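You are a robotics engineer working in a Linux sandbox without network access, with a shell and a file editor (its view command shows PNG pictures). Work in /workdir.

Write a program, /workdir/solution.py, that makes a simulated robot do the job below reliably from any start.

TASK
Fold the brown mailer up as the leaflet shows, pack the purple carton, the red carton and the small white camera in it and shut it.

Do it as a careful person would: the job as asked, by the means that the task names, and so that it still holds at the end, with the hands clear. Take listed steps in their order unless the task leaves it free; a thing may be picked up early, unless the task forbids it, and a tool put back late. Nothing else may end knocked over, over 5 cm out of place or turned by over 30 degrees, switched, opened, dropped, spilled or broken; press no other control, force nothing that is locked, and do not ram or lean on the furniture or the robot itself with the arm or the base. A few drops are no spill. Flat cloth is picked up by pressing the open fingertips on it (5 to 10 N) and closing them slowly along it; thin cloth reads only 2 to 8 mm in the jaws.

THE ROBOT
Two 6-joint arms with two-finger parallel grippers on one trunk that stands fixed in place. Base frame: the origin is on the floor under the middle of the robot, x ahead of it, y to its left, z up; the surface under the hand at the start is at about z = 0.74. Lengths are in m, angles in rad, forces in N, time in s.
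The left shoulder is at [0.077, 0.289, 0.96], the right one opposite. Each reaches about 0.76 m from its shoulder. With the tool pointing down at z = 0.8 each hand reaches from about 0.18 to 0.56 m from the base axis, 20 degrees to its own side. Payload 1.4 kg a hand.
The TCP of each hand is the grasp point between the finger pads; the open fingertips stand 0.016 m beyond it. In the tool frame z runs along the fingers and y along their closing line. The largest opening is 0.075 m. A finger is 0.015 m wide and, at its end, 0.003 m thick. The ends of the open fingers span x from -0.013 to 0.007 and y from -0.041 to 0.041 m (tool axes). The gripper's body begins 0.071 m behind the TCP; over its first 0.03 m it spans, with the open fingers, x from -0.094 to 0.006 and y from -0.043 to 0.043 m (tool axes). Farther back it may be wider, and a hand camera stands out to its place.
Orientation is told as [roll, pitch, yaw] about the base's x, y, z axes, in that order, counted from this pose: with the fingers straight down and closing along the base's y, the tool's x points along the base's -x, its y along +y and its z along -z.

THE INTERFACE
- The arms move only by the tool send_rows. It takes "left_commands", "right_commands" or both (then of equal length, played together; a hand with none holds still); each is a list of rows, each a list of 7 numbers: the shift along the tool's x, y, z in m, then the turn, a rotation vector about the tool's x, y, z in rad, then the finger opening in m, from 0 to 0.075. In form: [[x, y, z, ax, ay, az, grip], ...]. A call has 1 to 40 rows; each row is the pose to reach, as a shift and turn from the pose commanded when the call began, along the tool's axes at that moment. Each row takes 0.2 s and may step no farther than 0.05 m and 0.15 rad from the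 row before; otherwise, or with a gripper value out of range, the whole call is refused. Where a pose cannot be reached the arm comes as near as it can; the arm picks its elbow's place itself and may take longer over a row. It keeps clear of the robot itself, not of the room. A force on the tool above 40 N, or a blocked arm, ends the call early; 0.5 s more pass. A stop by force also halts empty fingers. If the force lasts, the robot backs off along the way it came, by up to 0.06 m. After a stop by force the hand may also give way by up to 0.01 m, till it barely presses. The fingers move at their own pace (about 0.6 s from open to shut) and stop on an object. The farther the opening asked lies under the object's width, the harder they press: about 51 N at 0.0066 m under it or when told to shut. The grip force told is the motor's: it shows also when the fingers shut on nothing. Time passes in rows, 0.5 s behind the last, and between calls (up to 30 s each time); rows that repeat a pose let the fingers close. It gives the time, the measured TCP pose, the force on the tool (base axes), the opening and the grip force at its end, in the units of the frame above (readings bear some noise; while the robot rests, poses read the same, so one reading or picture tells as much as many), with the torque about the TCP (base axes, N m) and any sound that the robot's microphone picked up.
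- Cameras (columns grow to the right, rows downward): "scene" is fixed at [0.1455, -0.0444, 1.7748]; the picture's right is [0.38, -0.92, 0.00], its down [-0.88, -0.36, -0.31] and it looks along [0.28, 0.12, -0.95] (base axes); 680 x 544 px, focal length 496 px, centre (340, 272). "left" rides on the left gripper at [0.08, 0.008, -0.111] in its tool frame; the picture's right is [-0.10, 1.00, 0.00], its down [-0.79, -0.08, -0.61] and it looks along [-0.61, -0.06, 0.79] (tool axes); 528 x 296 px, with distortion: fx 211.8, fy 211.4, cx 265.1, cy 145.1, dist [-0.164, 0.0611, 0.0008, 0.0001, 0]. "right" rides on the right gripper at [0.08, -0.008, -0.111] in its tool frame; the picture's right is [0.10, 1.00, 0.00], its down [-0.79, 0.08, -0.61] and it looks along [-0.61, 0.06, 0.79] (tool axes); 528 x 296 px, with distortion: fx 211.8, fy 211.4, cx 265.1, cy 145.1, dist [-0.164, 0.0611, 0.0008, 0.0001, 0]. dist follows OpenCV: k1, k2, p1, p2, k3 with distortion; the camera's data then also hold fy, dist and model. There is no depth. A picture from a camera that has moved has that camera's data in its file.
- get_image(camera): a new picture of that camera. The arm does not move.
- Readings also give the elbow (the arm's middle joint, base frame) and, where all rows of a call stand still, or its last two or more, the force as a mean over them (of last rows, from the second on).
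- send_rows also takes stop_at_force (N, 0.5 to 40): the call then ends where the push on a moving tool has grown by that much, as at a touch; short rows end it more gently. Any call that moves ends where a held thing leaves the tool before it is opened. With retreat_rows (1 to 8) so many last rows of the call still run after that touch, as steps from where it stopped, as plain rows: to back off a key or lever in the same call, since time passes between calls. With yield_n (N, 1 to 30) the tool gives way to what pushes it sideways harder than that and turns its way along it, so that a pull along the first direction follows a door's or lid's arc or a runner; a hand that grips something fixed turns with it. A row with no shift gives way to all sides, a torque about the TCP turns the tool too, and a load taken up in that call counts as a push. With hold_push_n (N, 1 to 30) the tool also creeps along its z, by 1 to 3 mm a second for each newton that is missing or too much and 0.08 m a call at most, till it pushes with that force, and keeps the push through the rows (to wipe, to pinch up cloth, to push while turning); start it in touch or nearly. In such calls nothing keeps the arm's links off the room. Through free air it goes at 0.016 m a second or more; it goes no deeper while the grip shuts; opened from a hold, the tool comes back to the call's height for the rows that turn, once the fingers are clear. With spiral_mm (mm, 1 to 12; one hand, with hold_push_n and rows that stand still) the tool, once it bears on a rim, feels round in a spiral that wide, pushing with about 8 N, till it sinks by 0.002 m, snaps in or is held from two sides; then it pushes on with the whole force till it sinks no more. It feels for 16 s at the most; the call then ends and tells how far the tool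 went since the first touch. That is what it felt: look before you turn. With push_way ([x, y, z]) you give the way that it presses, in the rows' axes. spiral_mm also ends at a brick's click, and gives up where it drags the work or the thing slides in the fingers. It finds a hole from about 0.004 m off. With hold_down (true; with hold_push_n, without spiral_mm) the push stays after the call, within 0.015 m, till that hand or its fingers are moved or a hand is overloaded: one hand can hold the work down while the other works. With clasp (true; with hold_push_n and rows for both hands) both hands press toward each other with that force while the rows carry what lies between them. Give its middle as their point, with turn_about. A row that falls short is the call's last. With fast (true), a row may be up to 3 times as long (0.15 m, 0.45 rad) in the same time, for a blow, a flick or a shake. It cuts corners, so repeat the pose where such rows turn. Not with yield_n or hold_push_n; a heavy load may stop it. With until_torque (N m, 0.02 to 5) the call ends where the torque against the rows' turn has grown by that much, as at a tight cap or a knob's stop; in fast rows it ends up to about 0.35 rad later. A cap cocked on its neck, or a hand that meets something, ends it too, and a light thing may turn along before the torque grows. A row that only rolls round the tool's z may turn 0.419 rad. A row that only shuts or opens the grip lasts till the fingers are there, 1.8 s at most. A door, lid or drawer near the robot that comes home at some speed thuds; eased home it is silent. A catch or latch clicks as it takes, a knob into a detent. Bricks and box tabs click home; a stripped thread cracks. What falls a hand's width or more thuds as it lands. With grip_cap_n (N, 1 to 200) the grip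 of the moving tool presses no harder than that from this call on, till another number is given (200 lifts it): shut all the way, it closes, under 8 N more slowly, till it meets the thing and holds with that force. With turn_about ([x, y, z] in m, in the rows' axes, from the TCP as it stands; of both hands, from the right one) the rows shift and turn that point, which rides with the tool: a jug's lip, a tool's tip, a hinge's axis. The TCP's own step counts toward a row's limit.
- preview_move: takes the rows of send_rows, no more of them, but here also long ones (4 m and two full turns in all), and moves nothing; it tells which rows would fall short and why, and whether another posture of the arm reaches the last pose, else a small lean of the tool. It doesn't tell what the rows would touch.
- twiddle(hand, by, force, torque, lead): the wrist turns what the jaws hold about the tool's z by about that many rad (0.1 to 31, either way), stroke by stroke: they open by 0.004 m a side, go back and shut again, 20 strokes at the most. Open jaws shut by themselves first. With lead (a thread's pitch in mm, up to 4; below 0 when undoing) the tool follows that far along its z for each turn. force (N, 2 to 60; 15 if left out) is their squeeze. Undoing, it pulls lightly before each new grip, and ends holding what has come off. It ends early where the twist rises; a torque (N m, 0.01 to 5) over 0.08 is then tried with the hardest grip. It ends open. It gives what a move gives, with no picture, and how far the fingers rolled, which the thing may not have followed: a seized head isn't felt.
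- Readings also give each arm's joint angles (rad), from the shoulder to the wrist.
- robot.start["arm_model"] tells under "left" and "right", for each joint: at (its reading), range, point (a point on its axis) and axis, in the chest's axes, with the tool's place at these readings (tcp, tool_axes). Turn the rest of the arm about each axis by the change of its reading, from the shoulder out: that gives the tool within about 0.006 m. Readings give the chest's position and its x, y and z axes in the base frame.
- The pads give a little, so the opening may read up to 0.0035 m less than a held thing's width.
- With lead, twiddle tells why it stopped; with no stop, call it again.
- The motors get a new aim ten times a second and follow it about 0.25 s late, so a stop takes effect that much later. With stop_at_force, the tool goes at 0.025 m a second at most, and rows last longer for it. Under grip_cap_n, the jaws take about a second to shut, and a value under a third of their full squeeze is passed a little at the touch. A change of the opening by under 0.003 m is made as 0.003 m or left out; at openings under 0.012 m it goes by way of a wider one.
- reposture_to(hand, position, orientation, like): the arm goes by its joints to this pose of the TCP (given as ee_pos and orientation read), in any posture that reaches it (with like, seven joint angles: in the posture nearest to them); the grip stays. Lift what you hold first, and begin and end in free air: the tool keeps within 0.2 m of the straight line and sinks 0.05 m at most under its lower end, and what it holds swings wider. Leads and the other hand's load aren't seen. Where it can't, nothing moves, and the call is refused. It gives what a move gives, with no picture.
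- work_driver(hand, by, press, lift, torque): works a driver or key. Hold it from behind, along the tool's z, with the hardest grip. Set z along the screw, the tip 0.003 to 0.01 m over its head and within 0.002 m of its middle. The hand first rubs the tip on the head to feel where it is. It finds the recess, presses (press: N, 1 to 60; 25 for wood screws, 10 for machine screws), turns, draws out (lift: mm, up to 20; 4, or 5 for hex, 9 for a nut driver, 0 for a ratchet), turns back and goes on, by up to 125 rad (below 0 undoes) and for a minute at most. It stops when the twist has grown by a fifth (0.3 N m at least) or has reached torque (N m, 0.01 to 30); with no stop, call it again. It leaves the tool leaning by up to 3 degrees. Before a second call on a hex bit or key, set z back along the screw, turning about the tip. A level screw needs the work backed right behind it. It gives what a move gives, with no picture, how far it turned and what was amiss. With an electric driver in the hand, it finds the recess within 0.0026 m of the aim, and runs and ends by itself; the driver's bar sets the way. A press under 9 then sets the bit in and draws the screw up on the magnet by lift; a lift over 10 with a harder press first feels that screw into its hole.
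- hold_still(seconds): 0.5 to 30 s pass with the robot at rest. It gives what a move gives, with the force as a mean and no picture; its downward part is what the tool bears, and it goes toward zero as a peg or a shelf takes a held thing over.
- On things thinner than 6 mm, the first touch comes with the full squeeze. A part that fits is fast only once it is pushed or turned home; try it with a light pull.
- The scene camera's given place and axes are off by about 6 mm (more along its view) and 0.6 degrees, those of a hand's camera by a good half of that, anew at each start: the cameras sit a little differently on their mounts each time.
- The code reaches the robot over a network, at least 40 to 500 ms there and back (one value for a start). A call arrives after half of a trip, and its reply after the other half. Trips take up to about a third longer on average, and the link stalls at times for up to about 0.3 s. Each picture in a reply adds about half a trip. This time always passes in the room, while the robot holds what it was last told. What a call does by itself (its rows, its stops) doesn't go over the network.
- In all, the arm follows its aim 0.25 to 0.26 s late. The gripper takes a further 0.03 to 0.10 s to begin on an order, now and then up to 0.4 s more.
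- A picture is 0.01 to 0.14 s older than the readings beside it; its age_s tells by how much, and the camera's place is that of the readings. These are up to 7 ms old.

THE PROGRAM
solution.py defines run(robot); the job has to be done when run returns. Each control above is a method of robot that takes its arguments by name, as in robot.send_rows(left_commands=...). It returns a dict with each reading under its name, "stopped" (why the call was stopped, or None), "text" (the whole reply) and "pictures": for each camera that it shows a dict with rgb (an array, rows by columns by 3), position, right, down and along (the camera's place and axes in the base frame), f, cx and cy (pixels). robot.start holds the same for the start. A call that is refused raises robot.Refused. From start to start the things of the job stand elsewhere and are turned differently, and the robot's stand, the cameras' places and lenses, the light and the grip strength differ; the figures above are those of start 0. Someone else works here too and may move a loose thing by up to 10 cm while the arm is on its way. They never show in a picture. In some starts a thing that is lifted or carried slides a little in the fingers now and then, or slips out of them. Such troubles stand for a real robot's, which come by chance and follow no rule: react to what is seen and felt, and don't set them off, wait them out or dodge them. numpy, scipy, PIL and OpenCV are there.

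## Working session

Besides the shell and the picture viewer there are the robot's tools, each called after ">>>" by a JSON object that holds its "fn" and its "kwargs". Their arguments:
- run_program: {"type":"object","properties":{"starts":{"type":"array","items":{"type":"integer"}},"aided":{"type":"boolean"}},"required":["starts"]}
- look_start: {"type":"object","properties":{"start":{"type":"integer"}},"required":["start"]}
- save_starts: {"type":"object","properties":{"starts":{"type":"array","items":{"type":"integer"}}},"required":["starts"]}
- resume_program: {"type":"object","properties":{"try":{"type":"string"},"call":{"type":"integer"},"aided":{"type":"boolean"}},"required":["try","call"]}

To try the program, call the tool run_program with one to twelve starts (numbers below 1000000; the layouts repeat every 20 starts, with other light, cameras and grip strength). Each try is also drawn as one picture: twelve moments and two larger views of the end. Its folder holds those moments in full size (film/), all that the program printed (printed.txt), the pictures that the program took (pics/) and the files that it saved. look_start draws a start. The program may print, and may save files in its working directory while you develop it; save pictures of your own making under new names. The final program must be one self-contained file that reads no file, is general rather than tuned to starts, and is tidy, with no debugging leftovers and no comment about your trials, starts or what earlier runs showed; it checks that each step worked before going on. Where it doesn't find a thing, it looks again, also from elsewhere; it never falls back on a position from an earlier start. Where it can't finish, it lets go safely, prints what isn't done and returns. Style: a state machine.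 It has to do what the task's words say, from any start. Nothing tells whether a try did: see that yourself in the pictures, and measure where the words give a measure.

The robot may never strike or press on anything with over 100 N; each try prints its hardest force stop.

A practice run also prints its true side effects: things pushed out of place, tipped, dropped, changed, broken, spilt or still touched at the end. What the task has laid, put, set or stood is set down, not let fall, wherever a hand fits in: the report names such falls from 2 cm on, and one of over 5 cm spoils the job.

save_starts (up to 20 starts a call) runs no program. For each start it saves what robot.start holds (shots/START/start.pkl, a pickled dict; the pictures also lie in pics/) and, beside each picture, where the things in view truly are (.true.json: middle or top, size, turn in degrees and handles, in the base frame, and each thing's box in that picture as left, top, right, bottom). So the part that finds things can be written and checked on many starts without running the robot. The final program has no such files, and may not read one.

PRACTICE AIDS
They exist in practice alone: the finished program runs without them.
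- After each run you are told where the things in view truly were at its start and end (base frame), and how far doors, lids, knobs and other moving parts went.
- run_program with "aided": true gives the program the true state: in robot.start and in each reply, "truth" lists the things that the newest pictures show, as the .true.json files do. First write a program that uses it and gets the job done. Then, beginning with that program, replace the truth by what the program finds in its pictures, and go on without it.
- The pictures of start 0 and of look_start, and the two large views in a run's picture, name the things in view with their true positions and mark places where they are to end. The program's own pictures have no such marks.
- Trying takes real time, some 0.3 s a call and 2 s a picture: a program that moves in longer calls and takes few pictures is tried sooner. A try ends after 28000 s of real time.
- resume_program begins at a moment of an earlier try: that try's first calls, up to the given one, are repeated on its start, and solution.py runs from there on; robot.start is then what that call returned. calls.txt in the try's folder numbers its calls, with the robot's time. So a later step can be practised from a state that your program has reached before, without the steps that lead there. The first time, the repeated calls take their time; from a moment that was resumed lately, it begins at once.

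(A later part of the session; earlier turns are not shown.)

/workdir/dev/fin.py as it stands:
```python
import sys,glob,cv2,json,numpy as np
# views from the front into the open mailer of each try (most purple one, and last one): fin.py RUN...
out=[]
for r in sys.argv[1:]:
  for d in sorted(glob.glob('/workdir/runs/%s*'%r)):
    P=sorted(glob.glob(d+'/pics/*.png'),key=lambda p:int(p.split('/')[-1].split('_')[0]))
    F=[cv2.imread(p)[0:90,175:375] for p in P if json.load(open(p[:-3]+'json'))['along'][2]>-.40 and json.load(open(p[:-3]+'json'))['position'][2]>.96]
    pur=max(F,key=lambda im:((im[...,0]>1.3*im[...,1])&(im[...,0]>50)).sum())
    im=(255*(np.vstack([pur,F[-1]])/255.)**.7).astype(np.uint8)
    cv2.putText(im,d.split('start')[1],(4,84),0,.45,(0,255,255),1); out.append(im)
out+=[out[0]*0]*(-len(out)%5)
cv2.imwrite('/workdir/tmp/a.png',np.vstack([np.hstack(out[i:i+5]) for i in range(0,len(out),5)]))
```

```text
truly, at the start (base frame, m): brown mailer middle [0.331, 0.048, 0.741], turned -103.0 degrees; purple carton middle [0.534, -0.193, 0.748], turned -85.0 degrees; brown mailer inside top [0.335, 0.047, 0.743], turned -103.0 degrees; red carton middle [0.655, -0.176, 0.748], turned -56.0 degrees; small white camera middle [0.554, 0.25, 0.754], turned -124.0 degrees; folded red t-shirt middle [0.353, -0.358, 0.771], turned -89.0 degrees; folded yellow t-shirt middle [0.351, -0.355, 0.75], turned -91.0 degrees; travel bottle middle [0.495, -0.386, 0.782], turned -90.0 degrees; brown mailer left front ear middle [0.267, 0.194, 0.741], turned to -0.0 degrees (shut 90.0, open 0.0); brown mailer left outer wall middle [0.362, 0.183, 0.741], turned to 0.0 degrees (shut 90.0, open 0.0); brown mailer front wall middle [0.237, 0.07, 0.741], turned to 0.0 degrees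 (shut 90.0, open 0.0); brown mailer left wall top middle [0.371, 0.221, 0.741], turned to 0.0 degrees (shut 90.0, open 0.0); brown mailer left inner wall middle [0.38, 0.259, 0.741], turned to 0.0 degrees (shut 90.0, open 0.0); travel bottle middle [0.495, -0.328, 0.782], turned -65.0 degrees; brown mailer left back ear middle [0.453, 0.151, 0.741], turned to 0.0 degrees (shut 90.0, open 0.0); travel bottle middle [0.553, -0.386, 0.782], turned -65.0 degrees
truly, at the end (base frame, m): brown mailer left wall top middle [0.405, 0.092, 0.812], turned to 91.1 degrees (shut 90.0, open 0.0); brown mailer right wall top middle [0.399, -0.109, 0.812], turned to 92.4 degrees (shut 90.0, open 0.0); brown mailer right front ear middle [0.364, -0.108, 0.776], turned to 89.5 degrees (shut 90.0, open 0.0); brown mailer left outer wall middle [0.405, 0.095, 0.777], turned to 89.6 degrees (shut 90.0, open 0.0); brown mailer right outer wall middle [0.399, -0.112, 0.777], turned to 89.6 degrees (shut 90.0, open 0.0); brown mailer left lid wing middle [0.406, 0.083, 0.784], turned to 91.2 degrees (shut 90.0, open 0.0); brown mailer right lid wing middle [0.4, -0.1, 0.784], turned to 91.4 degrees (shut 90.0, open 0.0); brown mailer left inner wall middle [0.405, 0.088, 0.777], turned to 88.3 degrees (shut 90.0, open 0.0); brown mailer right inner wall middle [0.399, -0.105, 0.777], turned to 87.0 degrees (shut 90.0, open 0.0); brown mailer lid middle [0.402, -0.009, 0.81], turned to 91.1 degrees (shut 90.0, open 0.0); brown mailer front wall middle [0.34, -0.007, 0.777], turned to 89.3 degrees (shut 90.0, open 0.0); brown mailer tuck flap middle [0.343, -0.007, 0.776], turned to 88.6 degrees (shut 90.0, open 0.0); travel bottle middle [0.495, -0.27, 0.782], turned -115.0 degrees;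 brown mailer back wall middle [0.463, -0.011, 0.777], turned to 91.0 degrees (shut 90.0, open 0.0); folded red t-shirt middle [0.353, -0.358, 0.771], turned -89.0 degrees; folded yellow t-shirt middle [0.351, -0.355, 0.75], turned -91.0 degrees
truly, parts that move: brown mailer left front ear turns from 90 (shut) to 0 (open) degrees: -0 at the start, -2.6 to 165 on the way, 89.7 at the end; brown mailer left outer wall turns from 90 (shut) to 0 (open) degrees: 0 at the start, 0 to 90.5 on the way, 89.6 at the end; brown mailer front wall turns from 90 (shut) to 0 (open) degrees: 0 at the start, 0 to 135.8 on the way, 89.3 at the end; brown mailer left wall top turns from 90 (shut) to 0 (open) degrees: 0 at the start, -0.7 to 92 on the way, 91.1 at the end; brown mailer left inner wall turns from 90 (shut) to 0 (open) degrees: 0 at the start, 0 to 123.8 on the way, 88.3 at the end; brown mailer left back ear turns from 90 (shut) to 0 (open) degrees: 0 at the start, 0 to 172 on the way, 89.8 at the end; brown mailer right wall top turns from 90 (shut) to 0 (open) degrees: 0 at the start, -1.4 to 98 on the way, 92.4 at the end; brown mailer right outer wall turns from 90 (shut) to 0 (open) degrees: 0 at the start, -0.2 to 90.4 on the way, 89.6 at the end
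The mailer is folded up, packed and shut.

start 4019: the program ran to its end; ended at 923 s after 533 calls; force stops 0; side effects: none; picture: runs/118_start4019/film.png
truly, at the start (base frame, m): brown mailer middle [0.269, 0.058, 0.741], turned -73.0 degrees; purple carton middle [0.475, -0.112, 0.748], turned -65.0 degrees; brown mailer inside top [0.273, 0.059, 0.743], turned -73.0 degrees; red carton middle [0.609, -0.111, 0.748], turned -96.0 degrees; small white camera middle [0.472, 0.323, 0.754], turned -99.0 degrees; brown mailer left back ear middle [0.322, 0.208, 0.741], turned to 0.0 degrees (shut 90.0, open 0.0); brown mailer left outer wall middle [0.228, 0.19, 0.741], turned to 0.0 degrees (shut 90.0, open 0.0); brown mailer left wall top middle [0.216, 0.227, 0.741], turned to 0.0 degrees (shut 90.0, open 0.0); brown mailer back wall middle [0.362, 0.087, 0.741], turned to -0.0 degrees (shut 90.0, open 0.0); folded red t-shirt middle [0.303, -0.308, 0.771], turned -89.0 degrees; brown mailer left inner wall middle [0.205, 0.264, 0.741], turned to 0.0 degrees (shut 90.0, open 0.0); brown mailer left lid wing middle [0.418, 0.228, 0.741], turned to 0.0 degrees (shut 90.0, open 0.0); folded yellow t-shirt middle [0.301, -0.305, 0.75], turned -91.0 degrees; brown mailer lid middle [0.453, 0.115, 0.741], turned to -0.0 degrees (shut 90.0, open 0.0); travel bottle middle [0.445, -0.336, 0.782], turned -90.0 degrees; brown mailer front wall middle [0.177, 0.029, 0.741], turned to 0.0 degrees (shut 90.0, open 0.0)
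truly, at the end (base frame, m): brown mailer right wall top middle [0.384, -0.1, 0.812], turned to 91.6 degrees (shut 90.0, open 0.0); brown mailer left wall top middle [0.387, 0.1, 0.812], turned to 91.9 degrees (shut 90.0, open 0.0); brown mailer right front ear middle [0.35, -0.099, 0.776], turned to 89.7 degrees (shut 90.0, open 0.0); brown mailer right outer wall middle [0.384, -0.103, 0.777], turned to 89.6 degrees (shut 90.0, open 0.0); brown mailer right lid wing middle [0.385, -0.092, 0.784], turned to 90.1 degrees (shut 90.0, open 0.0); brown mailer left outer wall middle [0.387, 0.104, 0.777], turned to 89.6 degrees (shut 90.0, open 0.0); brown mailer left lid wing middle [0.388, 0.091, 0.784], turned to 93.5 degrees (shut 90.0, open 0.0); brown mailer right inner wall middle [0.384, -0.096, 0.777], turned to 87.8 degrees (shut 90.0, open 0.0); brown mailer left inner wall middle [0.387, 0.097, 0.777], turned to 87.5 degrees (shut 90.0, open 0.0); travel bottle middle [0.445, -0.22, 0.782], turned -115.0 degrees; brown mailer lid middle [0.386, 0.0, 0.81], turned to 91.1 degrees (shut 90.0, open 0.0); brown mailer front wall middle [0.324, 0.001, 0.777], turned to 89.3 degrees (shut 90.0, open 0.0); brown mailer tuck flap middle [0.327, 0.001, 0.776], turned to 88.5 degrees (shut 90.0, open 0.0); folded red t-shirt middle [0.303, -0.308, 0.771], turned -89.0 degrees; travel bottle middle [0.445, -0.278, 0.782], turned -65.0 degrees; folded yellow t-shirt middle [0.301, -0.305, 0.75], turned -91.0 degrees
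truly, parts that move: brown mailer left back ear turns from 90 (shut) to 0 (open) degrees: 0 at the start, 0 to 172 on the way, 89.8 at the end; brown mailer left outer wall turns from 90 (shut) to 0 (open) degrees: 0 at the start, -1.2 to 90.5 on the way, 89.6 at the end; brown mailer left wall top turns from 90 (shut) to 0 (open) degrees: 0 at the start, -0.5 to 92.1 on the way, 91.9 at the end; brown mailer back wall turns from 90 (shut) to 0 (open) degrees: -0 at the start, -0 to 92.2 on the way, 91 at the end; brown mailer left inner wall turns from 90 (shut) to 0 (open) degrees: 0 at the start, 0 to 113.1 on the way, 87.5 at the end; brown mailer left lid wing turns from 90 (shut) to 0 (open) degrees: 0 at the start, -1.8 to 172 on the way, 93.5 at the end; brown mailer lid turns from 90 (shut) to 0 (open) degrees: -0 at the start, -9.7 to 91.2 on the way, 91.1 at the end; brown mailer front wall turns from 90 (shut) to 0 (open) degrees: 0 at the start, 0 to 141.1 on the way, 89.3 at the end
The mailer is folded up, packed and shut.

start 4014: the program ran to its end; ended at 962 s after 530 calls; force stops 0; side effects: none; picture: runs/118_start4014/film.png
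truly, at the start (base frame, m): brown mailer middle [0.259, 0.011, 0.741], turned -88.0 degrees; purple carton middle [0.479, -0.221, 0.748], turned -106.0 degrees; brown mailer inside top [0.263, 0.011, 0.743], turned -88.0 degrees; red carton middle [0.624, -0.238, 0.748], turned -109.0 degrees; small white camera middle [0.429, 0.212, 0.754], turned -75.0 degrees; brown mailer left back ear middle [0.35, 0.142, 0.741], turned to 0.0 degrees (shut 90.0, open 0.0); brown mailer left outer wall middle [0.254, 0.15, 0.741], turned to 0.0 degrees (shut 90.0, open 0.0); brown mailer left wall top middle [0.252, 0.188, 0.741], turned to 0.0 degrees (shut 90.0, open 0.0); brown mailer back wall middle [0.356, 0.014, 0.741], turned to -0.0 degrees (shut 90.0, open 0.0); brown mailer left inner wall middle [0.251, 0.227, 0.741], turned to 0.0 degrees (shut 90.0, open 0.0); brown mailer left lid wing middle [0.447, 0.136, 0.741], turned to 0.0 degrees (shut 90.0, open 0.0); brown mailer left front ear middle [0.158, 0.135, 0.741], turned to -0.0 degrees (shut 90.0, open 0.0); brown mailer lid middle [0.451, 0.017, 0.741], turned to -0.0 degrees (shut 90.0, open 0.0); brown mailer right wall top middle [0.265, -0.167, 0.741], turned to 0.0 degrees (shut 90.0, open 0.0); brown mailer front wall middle [0.162, 0.007, 0.741], turned to 0.0 degrees (shut 90.0, open 0.0); brown mailer right inner wall middle [0.266, -0.205, 0.741], turned to 0.0 degrees (shut 90.0, open 0.0)
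truly, at the end (base frame, m): brown mailer right wall top middle [0.384, -0.104, 0.812], turned to 91.0 degrees (shut 90.0, open 0.0); brown mailer left wall top middle [0.395, 0.096, 0.812], turned to 92.7 degrees (shut 90.0, open 0.0); brown mailer right front ear middle [0.35, -0.102, 0.776], turned to 89.6 degrees (shut 90.0, open 0.0); brown mailer right outer wall middle [0.384, -0.107, 0.777], turned to 89.6 degrees (shut 90.0, open 0.0); brown mailer right lid wing middle [0.386, -0.095, 0.784], turned to 90.2 degrees (shut 90.0, open 0.0); brown mailer left outer wall middle [0.396, 0.1, 0.777], turned to 89.6 degrees (shut 90.0, open 0.0); brown mailer left lid wing middle [0.396, 0.087, 0.784], turned to 92.0 degrees (shut 90.0, open 0.0); brown mailer right inner wall middle [0.384, -0.1, 0.777], turned to 88.4 degrees (shut 90.0, open 0.0); brown mailer left inner wall middle [0.395, 0.093, 0.777], turned to 86.7 degrees (shut 90.0, open 0.0); brown mailer lid middle [0.39, -0.004, 0.81], turned to 91.1 degrees (shut 90.0, open 0.0); brown mailer front wall middle [0.328, 0.0, 0.777], turned to 89.3 degrees (shut 90.0, open 0.0); brown mailer tuck flap middle [0.331, 0.0, 0.776], turned to 88.6 degrees (shut 90.0, open 0.0); brown mailer back wall middle [0.451, -0.007, 0.777], turned to 91.0 degrees (shut 90.0, open 0.0); travel bottle middle [0.445, -0.32, 0.782], turned -115.0 degrees; travel bottle middle [0.503, -0.32, 0.782], turned -90.0 degrees; teal t-shirt middle [0.324, 0.393, 0.775], its own corners (two of the hem, then the upper outer ends) [[0.317, 0.466, 0.746], [0.301, 0.438, 0.745], [0.34, 0.334, 0.748], [0.284, 0.489, 0.745]], the middle of its top edge [0.34, 0.442, 0.788], 20% lying open
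truly, parts that move: brown mailer left back ear turns from 90 (shut) to 0 (open) degrees: 0 at the start, 0 to 172 on the way, 89.6 at the end; brown mailer left outer wall turns from 90 (shut) to 0 (open) degrees: 0 at the start, -0.1 to 90.4 on the way, 89.6 at the end; brown mailer left wall top turns from 90 (shut) to 0 (open) degrees: 0 at the start, -2.1 to 99 on the way, 92.7 at the end; brown mailer back wall turns from 90 (shut) to 0 (open) degrees: -0 at the start, -0 to 92.2 on the way, 91 at the end; brown mailer left inner wall turns from 90 (shut) to 0 (open) degrees: 0 at the start, 0 to 98.3 on the way, 86.7 at the end; brown mailer left lid wing turns from 90 (shut) to 0 (open) degrees: 0 at the start, -1.4 to 172 on the way, 92 at the end; brown mailer left front ear turns from 90 (shut) to 0 (open) degrees: -0 at the start, -11.6 to 165.2 on the way, 89.5 at the end; brown mailer lid turns from 90 (shut) to 0 (open) degrees: -0 at the start, -9.5 to 91.2 on the way, 91.1 at the end
The mailer is folded up, packed and shut.

start 4009: the program ran to its end; ended at 903 s after 544 calls; force stops 0; side effects: none; picture: runs/118_start4009/film.png
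truly, at the start (base frame, m): brown mailer middle [0.437, -0.04, 0.741], turned -84.0 degrees; purple carton middle [0.578, -0.237, 0.748], turned -86.0 degrees; brown mailer inside top [0.441, -0.039, 0.743], turned -84.0 degrees; red carton middle [0.672, -0.231, 0.748], turned -88.0 degrees; small white camera middle [0.602, 0.203, 0.754], turned -58.0 degrees; brown mailer right front ear middle [0.356, -0.177, 0.741], turned to -0.0 degrees (shut 90.0, open 0.0); brown mailer right outer wall middle [0.452, -0.178, 0.741], turned to 0.0 degrees (shut 90.0, open 0.0); brown mailer right wall top middle [0.456, -0.216, 0.741], turned to 0.0 degrees (shut 90.0, open 0.0); brown mailer front wall middle [0.341, -0.05, 0.741], turned to 0.0 degrees (shut 90.0, open 0.0); brown mailer left front ear middle [0.329, 0.077, 0.741], turned to -0.0 degrees (shut 90.0, open 0.0); brown mailer right inner wall middle [0.46, -0.254, 0.741], turned to 0.0 degrees (shut 90.0, open 0.0); brown mailer left outer wall middle [0.423, 0.099, 0.741], turned to 0.0 degrees (shut 90.0, open 0.0); brown mailer left wall top middle [0.418, 0.137, 0.741], turned to 0.0 degrees (shut 90.0, open 0.0); brown mailer left inner wall middle [0.414, 0.175, 0.741], turned to 0.0 degrees (shut 90.0, open 0.0); brown mailer right back ear middle [0.546, -0.156, 0.741], turned to 0.0 degrees (shut 90.0, open 0.0); travel bottle middle [0.545, -0.32, 0.782], turned -115.0 degrees
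truly, at the end (base frame, m): brown mailer right wall top middle [0.399, -0.109, 0.812], turned to 91.2 degrees (shut 90.0, open 0.0); brown mailer left wall top middle [0.407, 0.091, 0.812], turned to 92.4 degrees (shut 90.0, open 0.0); brown mailer right front ear middle [0.365, -0.108, 0.776], turned to 89.5 degrees (shut 90.0, open 0.0); brown mailer left outer wall middle [0.407, 0.094, 0.777], turned to 89.6 degrees (shut 90.0, open 0.0); brown mailer left lid wing middle [0.407, 0.083, 0.784], turned to 89.5 degrees (shut 90.0, open 0.0); brown mailer right outer wall middle [0.399, -0.113, 0.777], turned to 89.6 degrees (shut 90.0, open 0.0); brown mailer right lid wing middle [0.401, -0.1, 0.784], turned to 92.9 degrees (shut 90.0, open 0.0); brown mailer right inner wall middle [0.399, -0.106, 0.777], turned to 88.2 degrees (shut 90.0, open 0.0); brown mailer left inner wall middle [0.406, 0.087, 0.777], turned to 87.0 degrees (shut 90.0, open 0.0); brown mailer lid middle [0.403, -0.009, 0.81], turned to 91.1 degrees (shut 90.0, open 0.0); brown mailer front wall middle [0.341, -0.007, 0.777], turned to 89.4 degrees (shut 90.0, open 0.0); brown mailer tuck flap middle [0.344, -0.007, 0.776], turned to 88.5 degrees (shut 90.0, open 0.0); brown mailer back wall middle [0.464, -0.012, 0.777], turned to 91.0 degrees (shut 90.0, open 0.0); teal t-shirt middle [0.424, 0.393, 0.775], its own corners (two of the hem, then the upper outer ends) [[0.417, 0.466, 0.746], [0.401, 0.438, 0.745], [0.44, 0.334, 0.748], [0.384, 0.489, 0.745]], the middle of its top edge [0.44, 0.442, 0.788], 20% lying open; travel bottle middle [0.545, -0.32, 0.782], turned -115.0 degrees; folded red t-shirt middle [0.403, -0.408, 0.771], turned -89.0 degrees
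truly, parts that move: brown mailer right front ear turns from 90 (shut) to 0 (open) degrees: -0 at the start, -9 to 165.3 on the way, 89.5 at the end; brown mailer right outer wall turns from 90 (shut) to 0 (open) degrees: 0 at the start, -2.2 to 90.5 on the way, 89.6 at the end; brown mailer right wall top turns from 90 (shut) to 0 (open) degrees: 0 at the start, -2 to 93.3 on the way, 91.2 at the end; brown mailer front wall turns from 90 (shut) to 0 (open) degrees: 0 at the start, 0 to 139.4 on the way, 89.4 at the end; brown mailer left front ear turns from 90 (shut) to 0 (open) degrees: -0 at the start, -9 to 165 on the way, 89.5 at the end; brown mailer right inner wall turns from 90 (shut) to 0 (open) degrees: 0 at the start, 0 to 114.2 on the way, 88.2 at the end; brown mailer left outer wall turns from 90 (shut) to 0 (open) degrees: 0 at the start, 0 to 90.4 on the way, 89.6 at the end; brown mailer left wall top turns from 90 (shut) to 0 (open) degrees: 0 at the start, -1.9 to 99 on the way, 92.4 at the end
The mailer is folded up, packed and shut.
```

```bash
cd /workdir; python3 dev/fin.py 118; cmp solution.py runs/118_start4006/solution.py && echo same; grep -v -E "^[0-9]+ [0-9.]+ s (send_rows|get_image|reposture_to)$" runs/118_start4006/calls.txt | head; grep reposture runs/118_start4006/calls.txt | awk '{printf "%s:%s ", $1,$2} END{print ""}'; cat runs/118_start4006/printed.txt; awk '$1>505' runs/118_start4006/calls.txt | awk '{printf "%s:%s:%s ", $1,$2,substr($4,1,1)} END{print ""}'; cat runs/118_*/printed.txt | sort | uniq -c
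```

```text
same
1:0.8 2:1.6 295:469.6 296:470.4 315:510.3 316:511.1 
The mailer is folded up, packed and shut.
506:788.4:s 507:789.2:s 508:791.2:s 509:793.0:s 510:793.0:g 511:796.3:s 512:800.5:s 513:801.9:s 514:803.7:s 515:805.5:s 516:806.9:s 517:808.3:s 518:809.7:s 519:810.9:s 520:811.9:s 521:812.9:s 522:813.9:s 523:814.9:s 524:815.8:s 525:816.8:s 526:817.9:s 527:818.9:s 528:820.3:s 529:821.1:s 530:821.9:s 531:822.6:s 532:823.4:s 533:825.2:s 534:829.6:s 535:833.6:s 536:834.4:s 537:834.5:g 538:839.8:s 539:839.9:g 540:844.8:s 541:845.6:s 542:845.7:g 543:849.8:s 544:850.8:s 545:854.8:s 546:857.4:s 547:860.4:s 548:861.2:s 549:861.2:g 550:865.8:s 551:866.8:s 552:870.8:s 553:873.4:s 554:876.4:s 555:877.1:s 556:877.9:s 557:878.0:g 558:882.6:s 559:882.6:g 560:887.6:s 
     12 The mailer is folded up, packed and shut.
```

View /workdir/tmp/a.png

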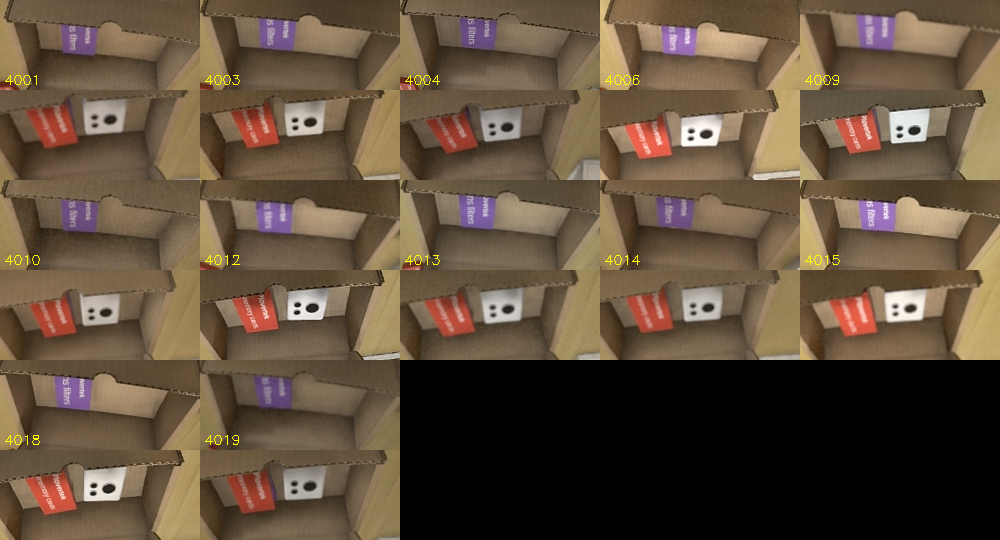

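View /workdir/runs/118_start4006/film.png

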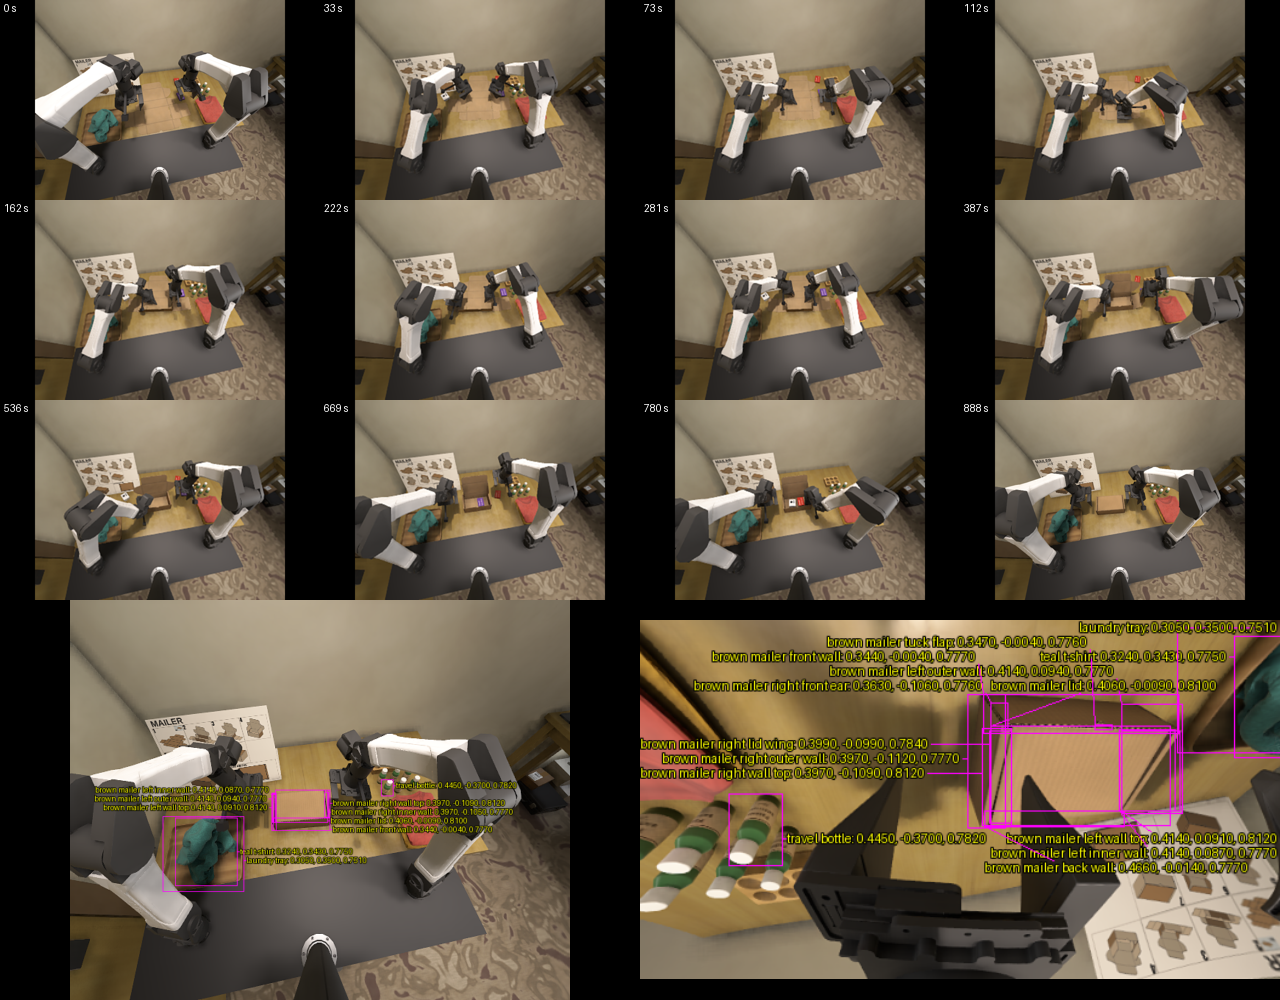

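```bash
cd /workdir && cmp solution.py tmp/solution_118.py && echo identical && python -m py_compile solution.py && echo compiles && wc -l solution.py && grep -n -i -E "truth|open\(|imwrite|\.save\(|pickle" solution.py | head
```

```text
identical
compiles
2128 solution.py
```

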